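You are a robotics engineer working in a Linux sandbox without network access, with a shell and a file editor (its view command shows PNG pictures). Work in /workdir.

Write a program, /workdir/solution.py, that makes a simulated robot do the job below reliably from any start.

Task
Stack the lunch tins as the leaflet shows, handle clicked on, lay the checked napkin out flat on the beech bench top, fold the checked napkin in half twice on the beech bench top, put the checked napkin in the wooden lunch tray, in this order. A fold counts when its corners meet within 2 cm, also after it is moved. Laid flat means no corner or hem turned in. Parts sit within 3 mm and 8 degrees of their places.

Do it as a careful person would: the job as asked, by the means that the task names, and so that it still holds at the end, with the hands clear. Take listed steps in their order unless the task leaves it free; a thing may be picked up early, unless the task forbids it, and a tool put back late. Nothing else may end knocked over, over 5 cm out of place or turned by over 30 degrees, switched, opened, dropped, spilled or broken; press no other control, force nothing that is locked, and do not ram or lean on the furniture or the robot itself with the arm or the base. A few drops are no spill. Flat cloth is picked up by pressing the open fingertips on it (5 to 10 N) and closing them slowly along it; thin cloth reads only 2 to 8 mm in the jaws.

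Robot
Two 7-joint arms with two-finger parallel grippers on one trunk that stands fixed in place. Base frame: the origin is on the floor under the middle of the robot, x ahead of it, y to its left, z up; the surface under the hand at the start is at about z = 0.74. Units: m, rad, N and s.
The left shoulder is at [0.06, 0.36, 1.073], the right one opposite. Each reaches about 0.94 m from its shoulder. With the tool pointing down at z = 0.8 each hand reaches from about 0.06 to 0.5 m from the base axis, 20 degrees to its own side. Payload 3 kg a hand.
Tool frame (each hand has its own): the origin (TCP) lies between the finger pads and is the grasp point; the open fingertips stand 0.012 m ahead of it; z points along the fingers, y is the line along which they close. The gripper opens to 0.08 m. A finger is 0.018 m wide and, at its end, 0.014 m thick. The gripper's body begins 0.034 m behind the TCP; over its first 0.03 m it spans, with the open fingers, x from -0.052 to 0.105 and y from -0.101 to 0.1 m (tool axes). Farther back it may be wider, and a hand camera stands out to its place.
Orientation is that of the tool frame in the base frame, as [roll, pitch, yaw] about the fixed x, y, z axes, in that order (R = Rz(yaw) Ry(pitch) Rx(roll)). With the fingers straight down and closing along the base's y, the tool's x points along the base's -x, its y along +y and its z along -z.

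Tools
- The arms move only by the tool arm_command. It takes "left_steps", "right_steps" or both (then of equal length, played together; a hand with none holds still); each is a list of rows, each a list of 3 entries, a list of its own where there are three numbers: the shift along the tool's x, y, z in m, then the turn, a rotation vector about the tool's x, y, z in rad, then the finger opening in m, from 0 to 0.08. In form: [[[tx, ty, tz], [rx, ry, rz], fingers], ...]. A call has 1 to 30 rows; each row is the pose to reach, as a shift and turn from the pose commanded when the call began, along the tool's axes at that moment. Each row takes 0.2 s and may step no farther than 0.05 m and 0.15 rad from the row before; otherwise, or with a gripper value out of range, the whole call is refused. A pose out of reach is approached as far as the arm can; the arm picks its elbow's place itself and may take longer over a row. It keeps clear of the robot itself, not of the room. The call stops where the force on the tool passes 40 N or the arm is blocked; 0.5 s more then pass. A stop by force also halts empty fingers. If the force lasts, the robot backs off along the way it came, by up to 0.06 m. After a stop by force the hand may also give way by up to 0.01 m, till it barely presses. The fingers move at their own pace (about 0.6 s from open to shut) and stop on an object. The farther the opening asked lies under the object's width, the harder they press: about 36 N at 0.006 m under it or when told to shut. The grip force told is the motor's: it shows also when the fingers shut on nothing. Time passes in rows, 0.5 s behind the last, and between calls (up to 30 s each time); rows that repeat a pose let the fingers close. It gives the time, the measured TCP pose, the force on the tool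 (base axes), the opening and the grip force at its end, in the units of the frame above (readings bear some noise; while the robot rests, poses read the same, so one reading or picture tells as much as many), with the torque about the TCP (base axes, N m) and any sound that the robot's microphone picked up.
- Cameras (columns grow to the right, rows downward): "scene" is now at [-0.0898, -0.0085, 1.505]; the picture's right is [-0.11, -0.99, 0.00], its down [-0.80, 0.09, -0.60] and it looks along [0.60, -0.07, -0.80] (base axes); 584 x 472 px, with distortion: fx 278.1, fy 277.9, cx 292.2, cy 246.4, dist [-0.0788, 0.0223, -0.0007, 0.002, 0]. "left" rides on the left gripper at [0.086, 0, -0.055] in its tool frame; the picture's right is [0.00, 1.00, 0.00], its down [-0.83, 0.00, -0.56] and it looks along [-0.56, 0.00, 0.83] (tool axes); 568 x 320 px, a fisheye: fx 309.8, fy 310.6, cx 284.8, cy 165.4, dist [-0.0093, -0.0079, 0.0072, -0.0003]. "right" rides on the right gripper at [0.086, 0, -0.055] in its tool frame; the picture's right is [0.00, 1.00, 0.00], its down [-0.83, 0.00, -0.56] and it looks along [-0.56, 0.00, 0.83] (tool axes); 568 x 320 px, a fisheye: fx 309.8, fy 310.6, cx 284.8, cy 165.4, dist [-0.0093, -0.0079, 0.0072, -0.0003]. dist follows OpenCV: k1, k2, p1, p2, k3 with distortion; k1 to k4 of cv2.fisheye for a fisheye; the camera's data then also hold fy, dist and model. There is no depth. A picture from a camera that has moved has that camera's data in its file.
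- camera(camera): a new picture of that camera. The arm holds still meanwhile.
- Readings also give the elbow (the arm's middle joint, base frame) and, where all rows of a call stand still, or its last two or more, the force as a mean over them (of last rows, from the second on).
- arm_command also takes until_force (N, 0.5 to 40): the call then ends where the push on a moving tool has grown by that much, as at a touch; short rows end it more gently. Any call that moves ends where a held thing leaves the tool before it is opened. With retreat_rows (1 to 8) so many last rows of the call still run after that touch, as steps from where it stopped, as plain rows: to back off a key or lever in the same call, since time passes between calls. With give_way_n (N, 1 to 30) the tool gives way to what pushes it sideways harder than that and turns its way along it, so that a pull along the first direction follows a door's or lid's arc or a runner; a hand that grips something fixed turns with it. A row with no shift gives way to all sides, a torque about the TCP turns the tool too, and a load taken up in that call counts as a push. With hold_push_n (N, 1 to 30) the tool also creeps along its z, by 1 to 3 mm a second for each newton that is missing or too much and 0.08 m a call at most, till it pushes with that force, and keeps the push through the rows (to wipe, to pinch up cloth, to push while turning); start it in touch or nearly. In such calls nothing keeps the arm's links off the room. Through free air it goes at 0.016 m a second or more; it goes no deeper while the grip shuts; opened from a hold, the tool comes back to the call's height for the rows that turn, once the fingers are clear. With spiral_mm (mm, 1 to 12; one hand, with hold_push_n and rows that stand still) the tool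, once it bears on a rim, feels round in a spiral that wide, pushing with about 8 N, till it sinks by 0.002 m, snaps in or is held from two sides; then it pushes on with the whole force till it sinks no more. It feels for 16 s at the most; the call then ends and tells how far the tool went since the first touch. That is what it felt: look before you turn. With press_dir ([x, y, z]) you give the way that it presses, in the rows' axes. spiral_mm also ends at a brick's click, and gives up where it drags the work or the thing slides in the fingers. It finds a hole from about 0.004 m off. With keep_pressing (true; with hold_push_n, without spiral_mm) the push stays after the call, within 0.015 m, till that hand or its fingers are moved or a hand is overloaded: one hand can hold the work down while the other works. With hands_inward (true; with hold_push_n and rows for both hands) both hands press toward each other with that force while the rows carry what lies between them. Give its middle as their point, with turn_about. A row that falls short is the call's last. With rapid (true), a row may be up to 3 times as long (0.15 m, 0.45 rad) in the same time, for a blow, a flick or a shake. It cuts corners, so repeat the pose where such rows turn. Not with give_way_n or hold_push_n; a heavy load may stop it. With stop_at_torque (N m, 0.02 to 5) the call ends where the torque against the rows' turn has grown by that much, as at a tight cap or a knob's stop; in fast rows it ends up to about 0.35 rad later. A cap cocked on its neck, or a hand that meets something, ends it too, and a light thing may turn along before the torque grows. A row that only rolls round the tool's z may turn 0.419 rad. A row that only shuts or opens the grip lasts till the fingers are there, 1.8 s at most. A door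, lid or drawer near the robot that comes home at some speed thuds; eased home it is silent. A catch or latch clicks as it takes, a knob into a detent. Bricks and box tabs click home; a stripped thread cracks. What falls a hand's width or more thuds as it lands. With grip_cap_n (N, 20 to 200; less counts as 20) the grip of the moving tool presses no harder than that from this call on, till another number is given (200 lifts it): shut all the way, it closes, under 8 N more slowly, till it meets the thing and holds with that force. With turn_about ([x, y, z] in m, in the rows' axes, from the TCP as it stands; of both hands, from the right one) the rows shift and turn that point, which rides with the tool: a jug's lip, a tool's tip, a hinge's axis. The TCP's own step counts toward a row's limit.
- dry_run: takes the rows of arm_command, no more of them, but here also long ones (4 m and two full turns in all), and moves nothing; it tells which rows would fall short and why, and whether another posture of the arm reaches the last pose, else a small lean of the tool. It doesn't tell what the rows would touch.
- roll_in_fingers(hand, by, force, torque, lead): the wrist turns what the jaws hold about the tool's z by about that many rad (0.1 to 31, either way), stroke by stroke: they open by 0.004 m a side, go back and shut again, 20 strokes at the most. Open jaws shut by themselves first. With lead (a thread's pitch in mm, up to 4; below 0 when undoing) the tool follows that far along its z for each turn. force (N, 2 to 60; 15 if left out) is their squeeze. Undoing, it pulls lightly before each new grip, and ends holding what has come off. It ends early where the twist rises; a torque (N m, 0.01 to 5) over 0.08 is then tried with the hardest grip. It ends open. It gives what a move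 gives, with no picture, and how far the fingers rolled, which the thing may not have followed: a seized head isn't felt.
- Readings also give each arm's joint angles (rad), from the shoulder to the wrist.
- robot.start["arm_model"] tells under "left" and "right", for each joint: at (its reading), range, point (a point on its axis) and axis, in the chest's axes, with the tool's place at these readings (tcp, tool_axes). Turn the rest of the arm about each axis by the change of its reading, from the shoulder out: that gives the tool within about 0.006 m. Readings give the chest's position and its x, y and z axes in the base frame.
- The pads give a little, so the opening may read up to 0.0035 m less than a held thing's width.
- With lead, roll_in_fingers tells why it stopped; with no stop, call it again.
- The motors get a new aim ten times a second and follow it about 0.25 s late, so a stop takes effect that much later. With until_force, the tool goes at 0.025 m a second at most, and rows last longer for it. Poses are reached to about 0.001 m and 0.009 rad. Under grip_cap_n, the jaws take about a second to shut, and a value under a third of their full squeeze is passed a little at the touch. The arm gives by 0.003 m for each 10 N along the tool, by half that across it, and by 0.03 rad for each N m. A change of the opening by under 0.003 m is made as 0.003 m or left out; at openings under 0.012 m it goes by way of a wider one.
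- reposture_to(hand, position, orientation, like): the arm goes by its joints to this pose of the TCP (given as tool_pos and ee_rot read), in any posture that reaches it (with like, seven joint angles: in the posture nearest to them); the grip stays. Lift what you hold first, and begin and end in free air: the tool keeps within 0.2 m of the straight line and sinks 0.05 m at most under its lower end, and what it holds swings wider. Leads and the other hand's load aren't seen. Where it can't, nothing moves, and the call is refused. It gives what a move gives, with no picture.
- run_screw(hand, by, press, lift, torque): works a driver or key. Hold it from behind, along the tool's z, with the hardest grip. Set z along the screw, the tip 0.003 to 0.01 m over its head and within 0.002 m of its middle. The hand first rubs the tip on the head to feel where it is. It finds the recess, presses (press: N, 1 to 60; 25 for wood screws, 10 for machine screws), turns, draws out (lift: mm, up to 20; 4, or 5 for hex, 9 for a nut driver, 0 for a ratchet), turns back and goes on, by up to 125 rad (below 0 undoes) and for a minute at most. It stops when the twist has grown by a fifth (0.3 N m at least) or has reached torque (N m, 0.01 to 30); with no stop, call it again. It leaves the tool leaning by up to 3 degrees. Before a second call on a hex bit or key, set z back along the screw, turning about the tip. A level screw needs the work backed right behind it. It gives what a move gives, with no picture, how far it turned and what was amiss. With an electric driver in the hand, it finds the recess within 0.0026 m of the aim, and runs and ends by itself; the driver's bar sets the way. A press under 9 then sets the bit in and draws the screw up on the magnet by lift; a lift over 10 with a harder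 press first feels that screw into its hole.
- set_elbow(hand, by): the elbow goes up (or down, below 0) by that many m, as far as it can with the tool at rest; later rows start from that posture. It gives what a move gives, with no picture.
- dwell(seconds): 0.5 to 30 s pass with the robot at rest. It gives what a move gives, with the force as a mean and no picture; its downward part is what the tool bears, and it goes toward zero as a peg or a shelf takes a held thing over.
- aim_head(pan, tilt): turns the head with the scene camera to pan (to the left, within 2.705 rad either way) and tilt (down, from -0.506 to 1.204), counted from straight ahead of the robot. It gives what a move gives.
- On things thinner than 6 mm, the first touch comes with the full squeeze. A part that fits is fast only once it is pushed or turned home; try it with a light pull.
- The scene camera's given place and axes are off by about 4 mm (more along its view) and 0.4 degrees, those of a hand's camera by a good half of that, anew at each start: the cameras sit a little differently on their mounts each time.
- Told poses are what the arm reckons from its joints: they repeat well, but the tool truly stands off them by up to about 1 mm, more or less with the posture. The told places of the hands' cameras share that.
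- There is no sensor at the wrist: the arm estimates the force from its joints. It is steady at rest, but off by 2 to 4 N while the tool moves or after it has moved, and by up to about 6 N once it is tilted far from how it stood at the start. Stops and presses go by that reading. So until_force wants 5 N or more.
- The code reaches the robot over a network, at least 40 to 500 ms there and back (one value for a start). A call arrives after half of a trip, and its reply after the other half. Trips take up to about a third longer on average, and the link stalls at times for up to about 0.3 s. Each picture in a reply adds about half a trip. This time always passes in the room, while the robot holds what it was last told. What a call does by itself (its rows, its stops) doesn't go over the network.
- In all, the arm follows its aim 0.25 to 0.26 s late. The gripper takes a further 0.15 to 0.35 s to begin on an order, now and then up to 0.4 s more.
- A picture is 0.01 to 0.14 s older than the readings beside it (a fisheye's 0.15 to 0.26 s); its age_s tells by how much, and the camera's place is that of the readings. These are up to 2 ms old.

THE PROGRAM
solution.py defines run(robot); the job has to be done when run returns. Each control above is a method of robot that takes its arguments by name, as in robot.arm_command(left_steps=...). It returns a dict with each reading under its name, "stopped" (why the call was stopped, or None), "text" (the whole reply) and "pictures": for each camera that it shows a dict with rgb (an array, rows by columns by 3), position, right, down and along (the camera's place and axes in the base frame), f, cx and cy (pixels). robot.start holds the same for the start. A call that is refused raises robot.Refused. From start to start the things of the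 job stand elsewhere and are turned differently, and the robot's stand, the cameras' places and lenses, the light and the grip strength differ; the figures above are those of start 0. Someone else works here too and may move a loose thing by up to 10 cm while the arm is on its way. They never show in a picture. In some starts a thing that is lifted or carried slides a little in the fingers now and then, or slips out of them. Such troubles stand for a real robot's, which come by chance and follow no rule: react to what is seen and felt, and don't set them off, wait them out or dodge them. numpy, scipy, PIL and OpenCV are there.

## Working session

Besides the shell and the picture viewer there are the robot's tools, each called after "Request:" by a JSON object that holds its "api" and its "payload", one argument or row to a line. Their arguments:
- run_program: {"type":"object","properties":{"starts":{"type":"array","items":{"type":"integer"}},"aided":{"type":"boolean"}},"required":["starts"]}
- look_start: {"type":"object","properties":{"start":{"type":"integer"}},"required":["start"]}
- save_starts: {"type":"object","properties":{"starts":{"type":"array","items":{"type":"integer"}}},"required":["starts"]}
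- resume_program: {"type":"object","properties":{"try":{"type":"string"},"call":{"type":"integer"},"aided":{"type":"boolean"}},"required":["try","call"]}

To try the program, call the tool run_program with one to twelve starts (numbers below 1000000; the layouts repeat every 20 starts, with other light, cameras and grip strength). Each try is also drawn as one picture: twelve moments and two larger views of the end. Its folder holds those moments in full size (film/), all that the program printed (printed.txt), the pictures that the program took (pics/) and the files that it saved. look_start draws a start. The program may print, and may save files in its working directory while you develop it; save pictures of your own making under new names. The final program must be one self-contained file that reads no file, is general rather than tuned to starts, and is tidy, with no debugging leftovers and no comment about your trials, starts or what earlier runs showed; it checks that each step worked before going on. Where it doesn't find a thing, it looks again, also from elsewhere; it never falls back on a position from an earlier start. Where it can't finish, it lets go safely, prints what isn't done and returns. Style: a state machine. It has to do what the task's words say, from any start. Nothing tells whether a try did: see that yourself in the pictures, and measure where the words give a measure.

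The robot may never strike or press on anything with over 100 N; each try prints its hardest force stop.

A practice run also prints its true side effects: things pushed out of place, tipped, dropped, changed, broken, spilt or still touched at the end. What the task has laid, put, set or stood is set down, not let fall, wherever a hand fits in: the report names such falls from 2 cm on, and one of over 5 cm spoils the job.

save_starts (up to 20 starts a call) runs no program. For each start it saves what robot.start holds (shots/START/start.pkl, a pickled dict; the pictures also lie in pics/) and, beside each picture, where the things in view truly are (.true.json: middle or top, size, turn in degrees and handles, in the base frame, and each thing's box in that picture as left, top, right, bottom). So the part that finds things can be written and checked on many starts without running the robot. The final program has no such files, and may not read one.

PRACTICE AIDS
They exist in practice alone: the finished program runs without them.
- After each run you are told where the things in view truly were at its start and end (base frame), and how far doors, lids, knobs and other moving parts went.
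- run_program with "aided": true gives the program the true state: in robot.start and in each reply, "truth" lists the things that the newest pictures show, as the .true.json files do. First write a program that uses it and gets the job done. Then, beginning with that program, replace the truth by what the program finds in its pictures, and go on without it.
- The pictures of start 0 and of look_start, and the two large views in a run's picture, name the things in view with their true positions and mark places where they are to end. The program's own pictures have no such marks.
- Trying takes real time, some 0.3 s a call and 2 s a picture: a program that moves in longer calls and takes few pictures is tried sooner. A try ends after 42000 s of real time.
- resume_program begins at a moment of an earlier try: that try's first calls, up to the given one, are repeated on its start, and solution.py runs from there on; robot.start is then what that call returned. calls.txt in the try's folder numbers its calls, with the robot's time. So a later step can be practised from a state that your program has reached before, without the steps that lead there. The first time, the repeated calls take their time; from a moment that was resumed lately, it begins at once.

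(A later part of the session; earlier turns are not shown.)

```bash
cd /workdir && ls dev && wc -l dev/p*.py dev/x_nap.py dev/dbg.py
```

```text
a.png
b.png
build.sh
dbg.py
exp1.py
last.sh
layouts.py
lib0.py
m.py
mont.png
mont.py
p1_core.py
p2_arms.py
p3_room.py
p4_clothsee.py
p6_napkin.py
t_plan.py
t_seg.py
t_show.py
t_z.py
tl.py
vis.py
x_cloth2.py
x_cloth3.py
x_f1.py
x_f2.py
x_f3.py
x_f4.py
x_f5.py
x_f6.py
x_k1.py
x_lib.py
x_nap.py
x_survey.py
  222 dev/p1_core.py
   95 dev/p2_arms.py
   67 dev/p3_room.py
  160 dev/p4_clothsee.py
  370 dev/p6_napkin.py
   35 dev/x_nap.py
   31 dev/dbg.py
  980 total
```

```bash
cd /workdir && cat dev/p1_core.py dev/p2_arms.py
```

```text
"""Stack the lunch tins, then flatten the napkin, fold it twice and put it in the tray."""
from dataclasses import dataclass, replace
from itertools import combinations, product

import cv2
import numpy as np
from scipy import ndimage, optimize
from scipy.spatial.transform import Rotation

HANDS = ("left", "right")
SIDE = {"left": 1.0, "right": -1.0}
SHOULDER = {hand: np.array([0.06, 0.36 * SIDE[hand], 1.073]) for hand in HANDS}
BENCH_Z = 0.74
FINGERTIP = 0.0125
OPEN = 0.08
CAMERA_AT = np.array([0.086, 0.0, -0.055])
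CAMERA_ALONG = np.array([-0.56, 0.0, 0.83]) / np.hypot(0.56, 0.83)
UP = np.array([0.0, 0.0, 1.0])


class Trouble(Exception):
    """A step did not work."""


# ---------------------------------------------------------------- geometry

def vec(*parts):
    return np.hstack(parts).astype(float)


def unit(v):
    return np.asarray(v, float) / (np.linalg.norm(v) + 1e-12)


def dist(a, b):
    return float(np.linalg.norm(np.subtract(a, b)))


def heading(angle):
    return np.array([np.cos(angle), np.sin(angle)])


def bearing(v):
    return float(np.arctan2(v[1], v[0]))


def across(v):
    return np.array([-v[1], v[0]])


def nearest_angle(angle, wish, period=np.pi):
    """The angle plus whole periods that lies nearest to the wished one."""
    return wish + (angle - wish + period / 2) % period - period / 2


def turn(rotvec):
    return cv2.Rodrigues(np.asarray(rotvec, float))[0]


def best(options, margin, enough=0.02):
    """The first option that has enough margin, else the one with most, and its margin."""
    rated = []
    for option in options:
        rated.append((option, margin(option)))
        if rated[-1][1] >= enough:
            break
    if not rated:
        raise Trouble("there is no way to do it")
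    return max(rated, key=lambda entry: entry[1])


@dataclass(frozen=True)
class Pose:
    """A tool pose: fingers down with the camera facing yaw, then leaned by a level rotation vector."""
    point: np.ndarray
    yaw: float
    opening: float = OPEN
    lean: tuple = (0.0, 0.0)

    @property
    def axes(self):
        return turn(vec(self.lean, 0)) @ turn(UP * self.yaw) @ np.diag([-1.0, 1.0, -1.0])

    def but(self, **changes):
        return replace(self, **changes)

    def shifted(self, x=0.0, y=0.0, z=0.0):
        return self.but(point=self.point + (x, y, z))

    def at_height(self, z):
        return self.but(point=vec(self.point[:2], z))

    def pitched(self, angle):
        """Leaned about the line of the jaws; above 0 the fingertips swing the way the camera faces."""
        return self.but(lean=self.lean - angle * across(heading(self.yaw)))

    def toward(self, goal, share):
        return Pose(self.point + (goal.point - self.point) * share, self.yaw + (goal.yaw - self.yaw) * share,
                    goal.opening, self.lean + np.subtract(goal.lean, self.lean) * share)

    def reach(self, hand):
        """How far the arm, with its elbow up, stays from being too folded or too stretched."""
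        fingers = self.axes[:, 2]
        flange = self.point - 0.21 * fingers - SHOULDER[hand]
        along = flange @ fingers
        span = np.hypot(along, np.linalg.norm(flange - along * fingers) - 0.088)
        return min(span - 0.275, 0.71 - span)

    def within_reach(self, hand, most=0.7):
        """Leaned toward or away from the shoulder no more than the arm needs."""
        hinge = across(unit((self.point - SHOULDER[hand])[:2]))
        angles = sorted(np.arange(-most, most + 0.01, 0.05), key=abs)
        leaned = (self.but(lean=self.lean + hinge * angle) for angle in [0.0] + angles)
        return best(leaned, lambda pose: pose.reach(hand), 0.01)[0]


def pair(middle, angle, span, z, opening=0.0, pitch=0.0):
    """Poses of both hands on a line that runs from right to left at an angle, cameras outward."""
    return {hand: Pose(vec(middle + SIDE[hand] * heading(angle) * span / 2, z), angle - np.pi * (hand == "left"),
                       opening).pitched(pitch) for hand in HANDS}


def viewpoint(target, distance, yaw, slant=0.0, opening=OPEN):
    """The pose from which the hand's camera looks at a point, slanted forward from straight down."""
    pose = Pose(np.zeros(3), yaw, opening).pitched(slant - np.arctan2(-CAMERA_ALONG[0], CAMERA_ALONG[2]))
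    return pose.but(point=target - pose.axes @ (CAMERA_AT + CAMERA_ALONG * distance))


def easy_yaw(hand, yaw):
    """Of two opposite ways to hold the hand, the one that suits its wrist."""
    return nearest_angle(yaw, -SIDE[hand] * 0.8)


# ---------------------------------------------------------------- pictures

class View:
    """One picture with its camera model."""

    def __init__(self, picture):
        self.rgb = np.asarray(picture["rgb"])
        self.place = np.array(picture["position"], float)
        u, _, vt = np.linalg.svd(np.array([picture[k] for k in ("right", "down", "along")], float))
        self.axes = u @ vt
        self.focal = np.array([picture["f"], picture.get("fy", picture["f"])])
        self.centre = np.array([picture["cx"], picture["cy"]])
        self.lens = np.array(picture["dist"], float)
        self.fisheye = picture["model"] == "fisheye"
        self.clear = np.ones(self.rgb.shape[:2], np.float32)

    def hide_fingers(self, point, axes, opening):
        for side in (-1, 1):
            outline = [[x, side * (opening / 2 + y), z] for x in (-0.013, 0.013)
                       for y, z in ((-0.002, 0.014), (0.017, 0.014), (0.05, -0.03), (0.0, -0.03))]
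            pixels = self.project(point + np.array(outline) @ axes.T)
            cv2.fillConvexPoly(self.clear, cv2.convexHull(np.int32(pixels)), 0)

    def project(self, points):
        """Pixels of points in the base frame."""
        q = (np.asarray(points, float) - self.place) @ self.axes.T
        k = self.lens
        if self.fisheye:
            r = np.hypot(q[..., 0], q[..., 1]) + 1e-12
            t = np.arctan2(r, q[..., 2])
            xy = q[..., :2] * (t * np.polyval([*k[::-1], 1], t * t) / r)[..., None]
        else:
            x, y = np.moveaxis(np.clip(q[..., :2] / np.maximum(q[..., 2:], 1e-3), -2, 2), -1, 0)
            r2 = x * x + y * y
            g = np.polyval([k[4], k[1], k[0], 1], r2)
            xy = np.stack([x * g + 2 * k[2] * x * y + k[3] * (r2 + 2 * x * x),
                           y * g + k[2] * (r2 + 2 * y * y) + 2 * k[3] * x * y], -1)
        return xy * self.focal + self.centre

    def sample(self, points, image=None):
        """The picture's values at a two-dimensional array of points."""
        uv = self.project(points).astype(np.float32)
        return cv2.remap(self.rgb if image is None else image, uv[..., 0], uv[..., 1], cv2.INTER_LINEAR)


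class Plan:
    """A picture redrawn as a map of one level plane; rows run along x, columns along y."""

    def __init__(self, view, middle, half, z, cell):
        steps = np.arange(-round(half / cell), round(half / cell) + 1) * cell
        self.origin, self.cell, self.z = np.asarray(middle[:2]) + steps[0], cell, z
        self.xy = np.stack(np.meshgrid(middle[0] + steps, middle[1] + steps, indexing="ij"), -1)
        points = np.dstack([self.xy, np.full(self.xy.shape[:2], z)])
        self.rgb = view.sample(points).astype(np.float32)
        self.seen = view.sample(points, view.clear) > 0.99

    def place(self, index):
        return self.origin + np.asarray(index, float) * self.cell

    def at(self, image, xy):
        """Values of a map-sized image at places."""
        index = np.moveaxis((np.asarray(xy) - self.origin) / self.cell, -1, 0)
        return ndimage.map_coordinates(image.astype(np.float32), index, order=1)

    def grown(self, mask, by):
        """The mask grown by a distance, or shrunk where that is below 0."""
        if by < 0:
            return ~self.grown(~mask, -by)
        return cv2.distanceTransform((~mask).astype(np.uint8), cv2.DIST_L2, 5) * self.cell <= by

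    def closed(self, mask, by):
        return self.grown(self.grown(mask, by), -by)

    def opened(self, mask, by):
        return self.grown(self.grown(mask, -by), by)


def chroma(rgb):
    """How much redder than green and how much greener than blue the colours are, as logarithms."""
    r, g, b = np.moveaxis(np.log(rgb + 6.0), -1, 0)
    return r - g, g - b


def largest_patch(mask, weight=None):
    labels, count = ndimage.label(mask)
    if not count:
        return mask
    sizes = ndimage.sum(mask if weight is None else weight, labels, range(1, count + 1))
    return labels == 1 + int(np.argmax(sizes))


# ---------------------------------------------------------------- the arms

class Arms:
    """Moves the hands through poses and keeps track of what they were last told."""

    def __init__(self, robot):
        self.robot = robot
        self.reading = robot.start
        self.pose = {h: Pose(np.zeros(3), -SIDE[h] * 1.2, min(max(self.width(h), 0.0), OPEN)) for h in HANDS}
        self.pose = {h: self.measured(h) for h in HANDS}

    def width(self, hand):
        return self.reading[hand + "_gripper_width"]

    def force(self, hand):
        return np.array(self.reading[hand + "_wrist_force"])

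    def measured(self, hand):
        axes = Rotation.from_euler("xyz", self.reading[hand + "_ee_rot"]).as_matrix()
        lean = unit(np.cross(-UP, axes[:, 2])) * np.arccos(np.clip(-axes[2, 2], -1, 1))
        yaw = nearest_angle(bearing(-(turn(-lean) @ axes)[:, 0]), self.pose[hand].yaw, 2 * np.pi)
        return Pose(np.array(self.reading[hand + "_tool_pos"], float), yaw, self.pose[hand].opening, lean[:2])

    def play(self, rows, **options):
        """Send poses of 0.2 s each; returns why the robot stopped early, or None."""
        for first in range(0, len(next(iter(rows.values()))), 30):
            steps = {}
            for hand, poses in rows.items():
                origin, back = self.pose[hand].point, self.pose[hand].axes.T
                steps[hand + "_steps"] = [
                    [(back @ (p.point - origin)).tolist(), Rotation.from_matrix(back @ p.axes).as_rotvec().tolist(),
                     float(p.opening)] for p in poses[first:first + 30]]
            self.reading = self.robot.arm_command(**steps, **options)
            stopped = self.reading["stopped"]
            for hand, poses in rows.items():
                self.pose[hand] = poses[first:first + 30][-1]
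                if stopped or "hold_push_n" in options or "give_way_n" in options:
                    self.pose[hand] = self.measured(hand)
            if stopped:
                return stopped
        return None

    def rows(self, routes, speed):
        """Cut routes with equal numbers of waypoints into rows that the hands play together."""
        rows = {hand: [] for hand in routes}
        last = {hand: self.pose[hand] for hand in routes}
        for goals in zip(*routes.values()):
            goals = dict(zip(routes, goals))
            need = max(max(dist(last[h].point, g.point) / (0.2 * speed),
                           (abs(g.yaw - last[h].yaw) + dist(g.lean, last[h].lean)) / 0.14) for h, g in goals.items())
            count = max(int(np.ceil(need - 1e-6)), 1)
            for hand, goal in goals.items():
                rows[hand] += [last[hand].toward(goal, (k + 1) / count) for k in range(count)]
            last = goals
        return rows

    def follow(self, routes, speed=0.24, ease=0, leeway=0.02, **options):
        """Move hands along waypoints, the last stretch in at least ease rows; any stop on the way is trouble."""
        routes = {hand: list(route) for hand, route in routes.items()}
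        for hand, route in routes.items():
            before = ([self.pose[hand]] + route)[-2]
            route[-1:-1] = [before.toward(route[-1], k / ease) for k in range(1, ease)]
        stopped = self.play(self.rows(routes, speed), **options)
        if stopped:
            raise Trouble(stopped)
        for hand in routes:
            short = dist(self.measured(hand).point, self.pose[hand].point)
            if short > 0.02:
                self.pose[hand] = self.measured(hand)
            if short > leeway:
                raise Trouble(f"the {hand} hand fell short")

    def go(self, hand, *route, **options):
        self.follow({hand: route}, **options)

    def look(self, camera):
        view = View(self.robot.camera(camera=camera)["pictures"][camera])
        if camera in HANDS:
            pose = self.measured(camera)
            view.hide_fingers(pose.point, pose.axes, self.width(camera))
        return view

    def travel(self, goals, room, **options):
        """Up, across and down to poses, high enough to pass over whatever stands in the way."""
        for height in (0.85, 0.98, 1.1):
            routes = {}
            for hand, goal in goals.items():
                ends = self.pose[hand], goal
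                routes[hand] = [p.at_height(max(p.point[2], height)).within_reach(hand) for p in ends] + [goal]
            if all(room.clearance(a.toward(b, share)) > 0.025
                   for a, b, _ in routes.values() for share in np.linspace(0.1, 0.9, 9)):
                break
        self.follow(routes, **options)
```

```bash
cd /workdir && cat dev/p3_room.py dev/p4_clothsee.py dev/dbg.py dev/x_nap.py
```

```text
# ---------------------------------------------------------------- the room

TRAY_HALF = 0.125
TRAY_FLOOR = 0.745
BOARD_HALF = 0.16
BOARD_Z = 0.752
HAND_BALLS = np.array([[0, 0, -0.005, 0.025], [0, 0.075, -0.06, 0.035], [0, -0.075, -0.06, 0.035], [0, 0, -0.07, 0.05],
                       [0.086, 0, -0.055, 0.028], [0, 0, -0.15, 0.06]])


@dataclass(frozen=True)
class Square:
    centre: np.ndarray
    yaw: float
    half: float

    def gap(self, points):
        """Distances of points from the square, below 0 inside it."""
        way = heading(self.yaw)
        beyond = np.abs((points - self.centre) @ np.array([way, across(way)]).T) - self.half
        return np.linalg.norm(np.maximum(beyond, 0), axis=-1) + np.minimum(beyond.max(-1), 0)

    def rim(self):
        return rectangle(self.centre, self.yaw, 2 * self.half, 2 * self.half)


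def rectangle(centre, angle, length, width):
    """Points along the sides of a rectangle whose length lies at an angle."""
    a, b = heading(angle) * length / 2, across(heading(angle)) * width / 2
    corners = centre + np.array([a + b, a - b, -a - b, b - a, a + b])
    return np.vstack([np.linspace(p, q, 6, endpoint=False) for p, q in zip(corners, corners[1:])])


@dataclass
class Room:
    """The bench's near and right edges and what stands on it; posts are rows of x, y, radius and top."""
    near: float
    right: float
    board: Square
    tray: Square
    posts: np.ndarray

    def floor_gap(self, points, tray=True):
        """The least distance of points on the bench from its edges and from the things on it."""
        gaps = [points[:, 0] - self.near, points[:, 1] - self.right, self.board.gap(points),
                np.linalg.norm(points[:, None] - self.posts[:, :2], axis=-1) - self.posts[:, 2]]
        return min(gap.min() for gap in gaps + [self.tray.gap(points)] * tray)

    def level(self, xy):
        """The height of the surface at a place."""
        return BOARD_Z if self.board.gap(xy) < 0.03 else TRAY_FLOOR if self.tray.gap(xy) < 0 else BENCH_Z

    def clearance(self, pose):
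        """How far a hand stays from the things that stand up from the bench."""
        balls = pose.point + HAND_BALLS[:, :3] @ pose.axes.T
        beside = np.linalg.norm(balls[:, None, :2] - self.posts[:, :2], axis=-1) - self.posts[:, 2]
        return (np.maximum(beside, balls[:, 2:] - self.posts[:, 3]) - HAND_BALLS[:, 3:]).min()

    def ease(self, poses):
        """The least margin that hands have to the limits of their arms and wrists and to things."""
        margins = []
        for hand, pose in poses.items():
            twist = SIDE[hand] * (pose.yaw - bearing(pose.point - SHOULDER[hand]))
            margins += [pose.reach(hand), 0.1 * min(1.9 - twist, twist + 3.45), self.clearance(pose)]
        return min(margins)


# ---------------------------------------------------------------- seeing the napkin

NAPKIN = 0.352
CHECKS = 24
CHECK = NAPKIN / CHECKS


@dataclass
class Corner:
    """A point of the napkin's outline; match tells how much the checks there look like one of its own corners."""
    tip: np.ndarray
    inward: np.ndarray
    angle: float
    flaw: float
    match: float = 0.0

    @property
    def grade(self):
        """About 1 for a corner of the napkin that lies flat, below 0.5 for other points."""
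        return self.match - 0.8 * abs(self.angle - np.pi / 2) - 40 * max(self.flaw - 0.002, 0)


def fit_line(points):
    """A point on the best straight line through the points, and its direction."""
    middle = points.mean(0)
    return middle, np.linalg.svd(points - middle, full_matrices=False)[2][0]


def crossing(first, second):
    normals = np.array([across(first[1]), across(second[1])])
    return np.linalg.lstsq(normals, [normals[0] @ first[0], normals[1] @ second[0]], rcond=None)[0]


class Cloth:
    """The napkin as it shows in a plan."""

    def __init__(self, plan):
        self.plan = plan
        redness, yellowness = chroma(cv2.GaussianBlur(plan.rgb, (0, 0), 0.7))
        self.redness = redness
        self.mask = self._segment(redness, yellowness)
        self.area = self.mask.sum() * plan.cell ** 2
        self.middle = plan.xy[self.mask].mean(0) if self.area else None
        contours, _ = cv2.findContours(self.mask.astype(np.uint8), cv2.RETR_EXTERNAL, cv2.CHAIN_APPROX_NONE)
        self.outline = self._evened(plan.place(contours[0][:, 0, ::-1])) if self.area > 4e-4 else np.zeros((0, 2))
        self.cut = plan.at(plan.grown(~np.pad(plan.seen[1:-1, 1:-1], 1), 0.004), self.outline) > 0
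        self.corners = self._corners()

    def _segment(self, redness, yellowness):
        plan = self.plan
        tint = redness - 1.2 * yellowness
        wood = np.percentile(tint[plan.seen], 35) if plan.seen.any() else 0
        red = plan.opened(plan.seen & (tint > wood + 0.55) & (redness > 0.4), 0.0018)
        labels, count = ndimage.label(red)
        sizes = np.bincount(labels.ravel()) * plan.cell ** 2
        squares = red & (sizes < 4 * CHECK ** 2)[labels]
        core = largest_patch(plan.closed(squares, 0.016), squares / sizes[labels])
        if len(np.unique(labels[core & squares])) < 6:
            return np.zeros_like(core)
        core = largest_patch(plan.closed(red & plan.grown(core, 0.03), 0.014), core)
        paleness = np.minimum(redness, 0.3) - 1.2 * yellowness
        near = plan.grown(core, 1.7 * CHECK)
        around = plan.seen & plan.grown(near, 0.03) & ~near
        white = np.percentile(paleness[core], 25)
        floor = np.percentile(paleness[around], 50) if around.any() else wood
        glare = (plan.rgb[..., 1] > 243) & (redness < 0.06) & ~plan.grown(core, 1.1 * CHECK)
        cloth = plan.seen & near & ~glare & (paleness > white - np.clip(0.42 * (white - floor), 0.06, 0.16))
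        cloth = plan.opened(ndimage.binary_fill_holes(cloth | core), 0.003)
        return ndimage.binary_fill_holes(largest_patch(plan.closed(cloth, 0.008), core))

    @staticmethod
    def _evened(outline):
        """The outline with a point every 2 mm."""
        ring = np.vstack([outline, outline[:1]])
        run = np.r_[0, np.cumsum(np.linalg.norm(np.diff(ring, axis=0), axis=1))]
        return np.stack([np.interp(np.arange(0, run[-1], 0.002), run, ring[:, k]) for k in (0, 1)], -1)

    def _corners(self, arm=20):
        """Places where two fairly straight stretches of the outline meet in a point."""
        ring = self.outline
        if len(ring) < 4 * arm:
            return []
        chord = (np.roll(ring, arm, 0) + np.roll(ring, -arm, 0)) / 2
        sharpness = np.linalg.norm(chord - ring, axis=1) * (self.plan.at(self.mask, (chord + ring) / 2) > 0.5)
        peaks = (sharpness == ndimage.maximum_filter1d(sharpness, arm + 1, mode="wrap")) & (sharpness > 0.014)
        found = []
        for i in np.flatnonzero(peaks):
            if self.cut[(i + np.arange(-arm // 2, arm // 2 + 1)) % len(ring)].any():
                continue
            sides = [ring[(i + way * np.arange(5, arm + 5)) % len(ring)] for way in (-1, 1)]
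            lines = [fit_line(side) for side in sides]
            ways = [way * np.sign(way @ (middle - ring[i])) for middle, way in lines]
            tip = crossing(*lines)
            flaw = max(np.abs((side - tip) @ across(way)).max() for side, way in zip(sides, ways))
            if dist(tip, ring[i]) > 0.018:
                tip, flaw = ring[i], flaw + 0.01
            inward = unit(ways[0] + ways[1])
            found.append(Corner(tip, inward, np.arccos(np.clip(ways[0] @ ways[1], -1, 1)), flaw,
                                self._corner_match(tip, inward)))
        return found

    def _likeness(self, points, u, v):
        """Best correlation, over small shifts, of the picture with the checks at check coordinates u and v."""
        shifts = np.array([[x, y] for x in (-1, 0, 1) for y in (-1, 0, 1)]) * 0.003
        seen = np.minimum(self.plan.at(self.redness, points + shifts[:, None]), 0.8)
        stripes = np.array([((u + i) % 2 < 1) * 1.0 + ((v + j) % 2 < 1) for i in (0, 1) for j in (0, 1)])
        seen, checks = [(m - m.mean(1)[:, None]) / (m.std(1)[:, None] + 1e-6) for m in (seen, stripes ** 2)]
        return (checks @ seen.T / len(u)).max(1)

    def _corner_match(self, tip, inward):
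        u, v = np.mgrid[0.25:3:0.5, 0.25:3:0.5].reshape(2, -1)
        ways = [heading(bearing(inward) - np.pi / 4 + twist) for twist in (-0.1, 0, 0.1)]
        return max(self._likeness(tip + CHECK * (np.outer(u, w) + np.outer(v, across(w))), u, v).max() for w in ways)

    def bend(self, a, b):
        """How far the outline strays from the straight line between two of its points."""
        i, j = sorted(int(np.argmin(np.linalg.norm(self.outline - p, axis=1))) for p in (a, b))
        stretches = self.outline[i:j + 1], np.vstack([self.outline[j:], self.outline[:i + 1]])
        return np.abs((min(stretches, key=len) - a) @ across(unit(b - a))).max()

    def hems(self):
        """Pairs of the napkin's own corners that have one hem between them, the neatest first."""
        found = []
        for a, b in combinations([k for k in self.corners if k.grade > 0.35], 2):
            way = unit(b.tip - a.tip)
            same_side = (a.inward @ across(way)) * (b.inward @ across(way)) > 0.2
            if same_side and min(a.inward @ way, -b.inward @ way) > 0.35 and 0.3 < dist(a.tip, b.tip) < 0.37:
                fault = abs(dist(a.tip, b.tip) - NAPKIN) + 0.5 * self.bend(a.tip, b.tip)
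                found.append((fault - 0.03 * min(a.grade, b.grade), a, b))
        return [(a, b) for _, a, b in sorted(found, key=lambda entry: entry[0])]

    def quad(self):
        """The corners of the four-sided figure that fits the outline, in order round it, or None."""
        if len(self.outline) < 80 or self.cut.mean() > 0.1:
            return None
        box = cv2.boxPoints(cv2.minAreaRect(self.outline.astype(np.float32))).astype(float)
        lines = []
        for a, b in zip(box, np.roll(box, -1, 0)):
            along = (self.outline - a) @ unit(b - a) / dist(a, b)
            side = self.outline[(abs(along - 0.5) < 0.4) & (abs((self.outline - a) @ across(unit(b - a))) < 0.035)]
            if len(side) < 15:
                return None
            lines.append(fit_line(side))
        return np.array([crossing(lines[k - 1], lines[k]) for k in range(4)])

    def flatness(self):
        """How well the worst part shows the checks of the open napkin, and how much its worst corner or hem lacks."""
        quad = self.quad()
        if quad is None or self.area < 0.9 * NAPKIN ** 2:
            return 0.0, NAPKIN
        blocks = []
        for i, j in np.mgrid[:CHECKS:4, :CHECKS:4].reshape(2, -1).T:
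            u, v = np.mgrid[i + 0.25:i + 4:0.5, j + 0.25:j + 4:0.5].reshape(2, -1)
            s, t = u / CHECKS, v / CHECKS
            blocks.append(self._likeness(np.stack([(1 - s) * (1 - t), s * (1 - t), s * t, (1 - s) * t], -1) @ quad, u, v))
        rim = np.vstack([np.linspace(a, b, 24) for a, b in zip(quad, np.roll(quad, -1, 0))])
        gaps = np.linalg.norm(rim[:, None] - self.outline, axis=-1).min(1)
        return np.min(blocks, 0).max(), gaps.max()


# ---- development only
import os, pickle
START=int(os.getcwd().split('start')[-1].split('_')[0]) if 'start' in os.getcwd().split('/')[-1] else 0
def log(*a):
    with open('log.txt','a') as f: print(*[np.round(x,4).tolist() if isinstance(x,(np.ndarray,float)) else x for x in a],file=f)
LIMIT=[1e9]
class Quit(Exception): pass
class Spy:
    def __init__(s,robot):
        s.r=robot; s.start=robot.start; s.Refused=robot.Refused; s.last=robot.start; s.n=0; s.truth={t['name']:t for t in robot.start.get('truth',[])}; s.calls=0; s.cloth=0
    def __getattr__(s,name):
        def call(**k):
            if s.last.get('t',0)>LIMIT[0]: print('time limit'); raise Quit()
            r=getattr(s.r,name)(**k); s.calls+=1
            if 'hold_push_n' in k and s.cloth: log('   [%d t=%.0f] press'%(s.calls,r['t']),[(h[0],round(r[h+'_gripper_width']*1000,1),round(r[h+'_tool_pos'][2]*1000-740,1),round(r[h+'_wrist_force'][2])) for h in HANDS if h+'_steps' in k])
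            if 't' in r: s.last=r
            if r.get('stopped'): log('   [%d t=%.1f] %s'%(s.calls,s.last['t'],r['stopped'][:90]))
            if name=='camera':
                import inspect
                fn=[f.function for f in inspect.stack()[1:6] if not f.function.startswith(('look','<','view','glance'))][0]
                for t in r.get('truth',[]): s.truth[t['name']]=t
                d=dict(r); d['readings']={a:b for a,b in s.last.items() if a not in('pictures','truth')}
                pickle.dump(d,open('%03d_%s.pkl'%(s.calls,fn),'wb'))
                t=next((t for t in r.get('truth',[]) if 'napkin' in t['name']),None)
                if t and s.cloth:
                    c=np.array(t['own_corners']); 
                    log('   [%d t=%.1f] %s open %.2f top %.3f'%(s.calls,s.last['t'],fn,t['lies_open'],t['top_z']),str(np.int32(c*1000-[0,0,741]).tolist()).replace(' ',''))
            return r
        return call

def true_room(T):
    bx,by=T['beech bench top']['top'][:2]
    sq=lambda n,h:Square(np.array(T[n]['centre'][:2]),nearest_angle(np.radians(T[n]['yaw']),0,np.pi/2),h)
    posts=[[*T['green lunch carrier']['centre'][:2],0.068,0.925],[bx+0.03,by-0.46,0.055,0.765],[bx+0.03,by-0.40,0.055,0.765],[bx+0.11,by-0.43,0.045,0.77]]
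    if 'lunch tins leaflet' in T:
        t=T['lunch tins leaflet']
        for k in np.linspace(-0.18,0.18,7): posts.append([*(np.array(t['centre'][:2])+heading(np.radians(t['yaw']))*k),0.04,1.01])
    return Room(bx-0.395,by-0.605,sq('brown prep board',BOARD_HALF),sq('wooden lunch tray',TRAY_HALF),np.array(posts))
def slide(a,room,goal,via):
    wall=lambda s,z,g:Pose(vec(s.centre+heading(s.yaw)*0.1225,z),s.yaw+np.pi/2,g)
    a.travel({'right':wall(room.tray,0.79,0.026)},room); a.go('right',wall(room.tray,0.766,0.026),ease=2)
    a.go('right',wall(room.tray,0.766,0),grip_cap_n=40)
    a.go('right',*[wall(s,0.766,0) for s in via+[goal]],speed=0.15)
    a.go('right',wall(goal,0.766,0.022),wall(goal,0.766,0.022),wall(goal,0.85,0.022)); room.tray=goal
GATHER=[0.036,0.043][START%2]
def run(robot):
    LIMIT[0]=300
    try: run1(robot)
    except Quit: pass
def run1(robot):
    robot=Spy(robot); a=Arms(robot); room=true_room(robot.truth); N=Napkin(a,room); home=room.tray
    park=Square(vec(room.near+0.185,room.right+0.135),0.0,TRAY_HALF)
    a.go('left',N.rest); slide(a,room,park,[]); robot.cloth=1; log('site',N.site)
    for n in range(3):
        try:
            if a.reading['t']>230: break
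            c=N.flatten(); log('FLAT'); N.fold_once(c); log('FOLD1'); N.fold_twice(); log('FOLD2')
            g=N.tray_place(); log('tray',g.centre); slide(a,room,g,[replace(g,centre=vec(park.centre[0],g.centre[1]))])
            N.put_in_tray(); log('IN')
            slide(a,room,home,[replace(g,centre=vec(home.centre[0],g.centre[1]))]); N.look(home.centre,0.35); print('done'); return
        except Trouble as e:
            log('TROUBLE',str(e)[:100]); N.let_go()
            if room.tray is not park: break
    print('not done')
```

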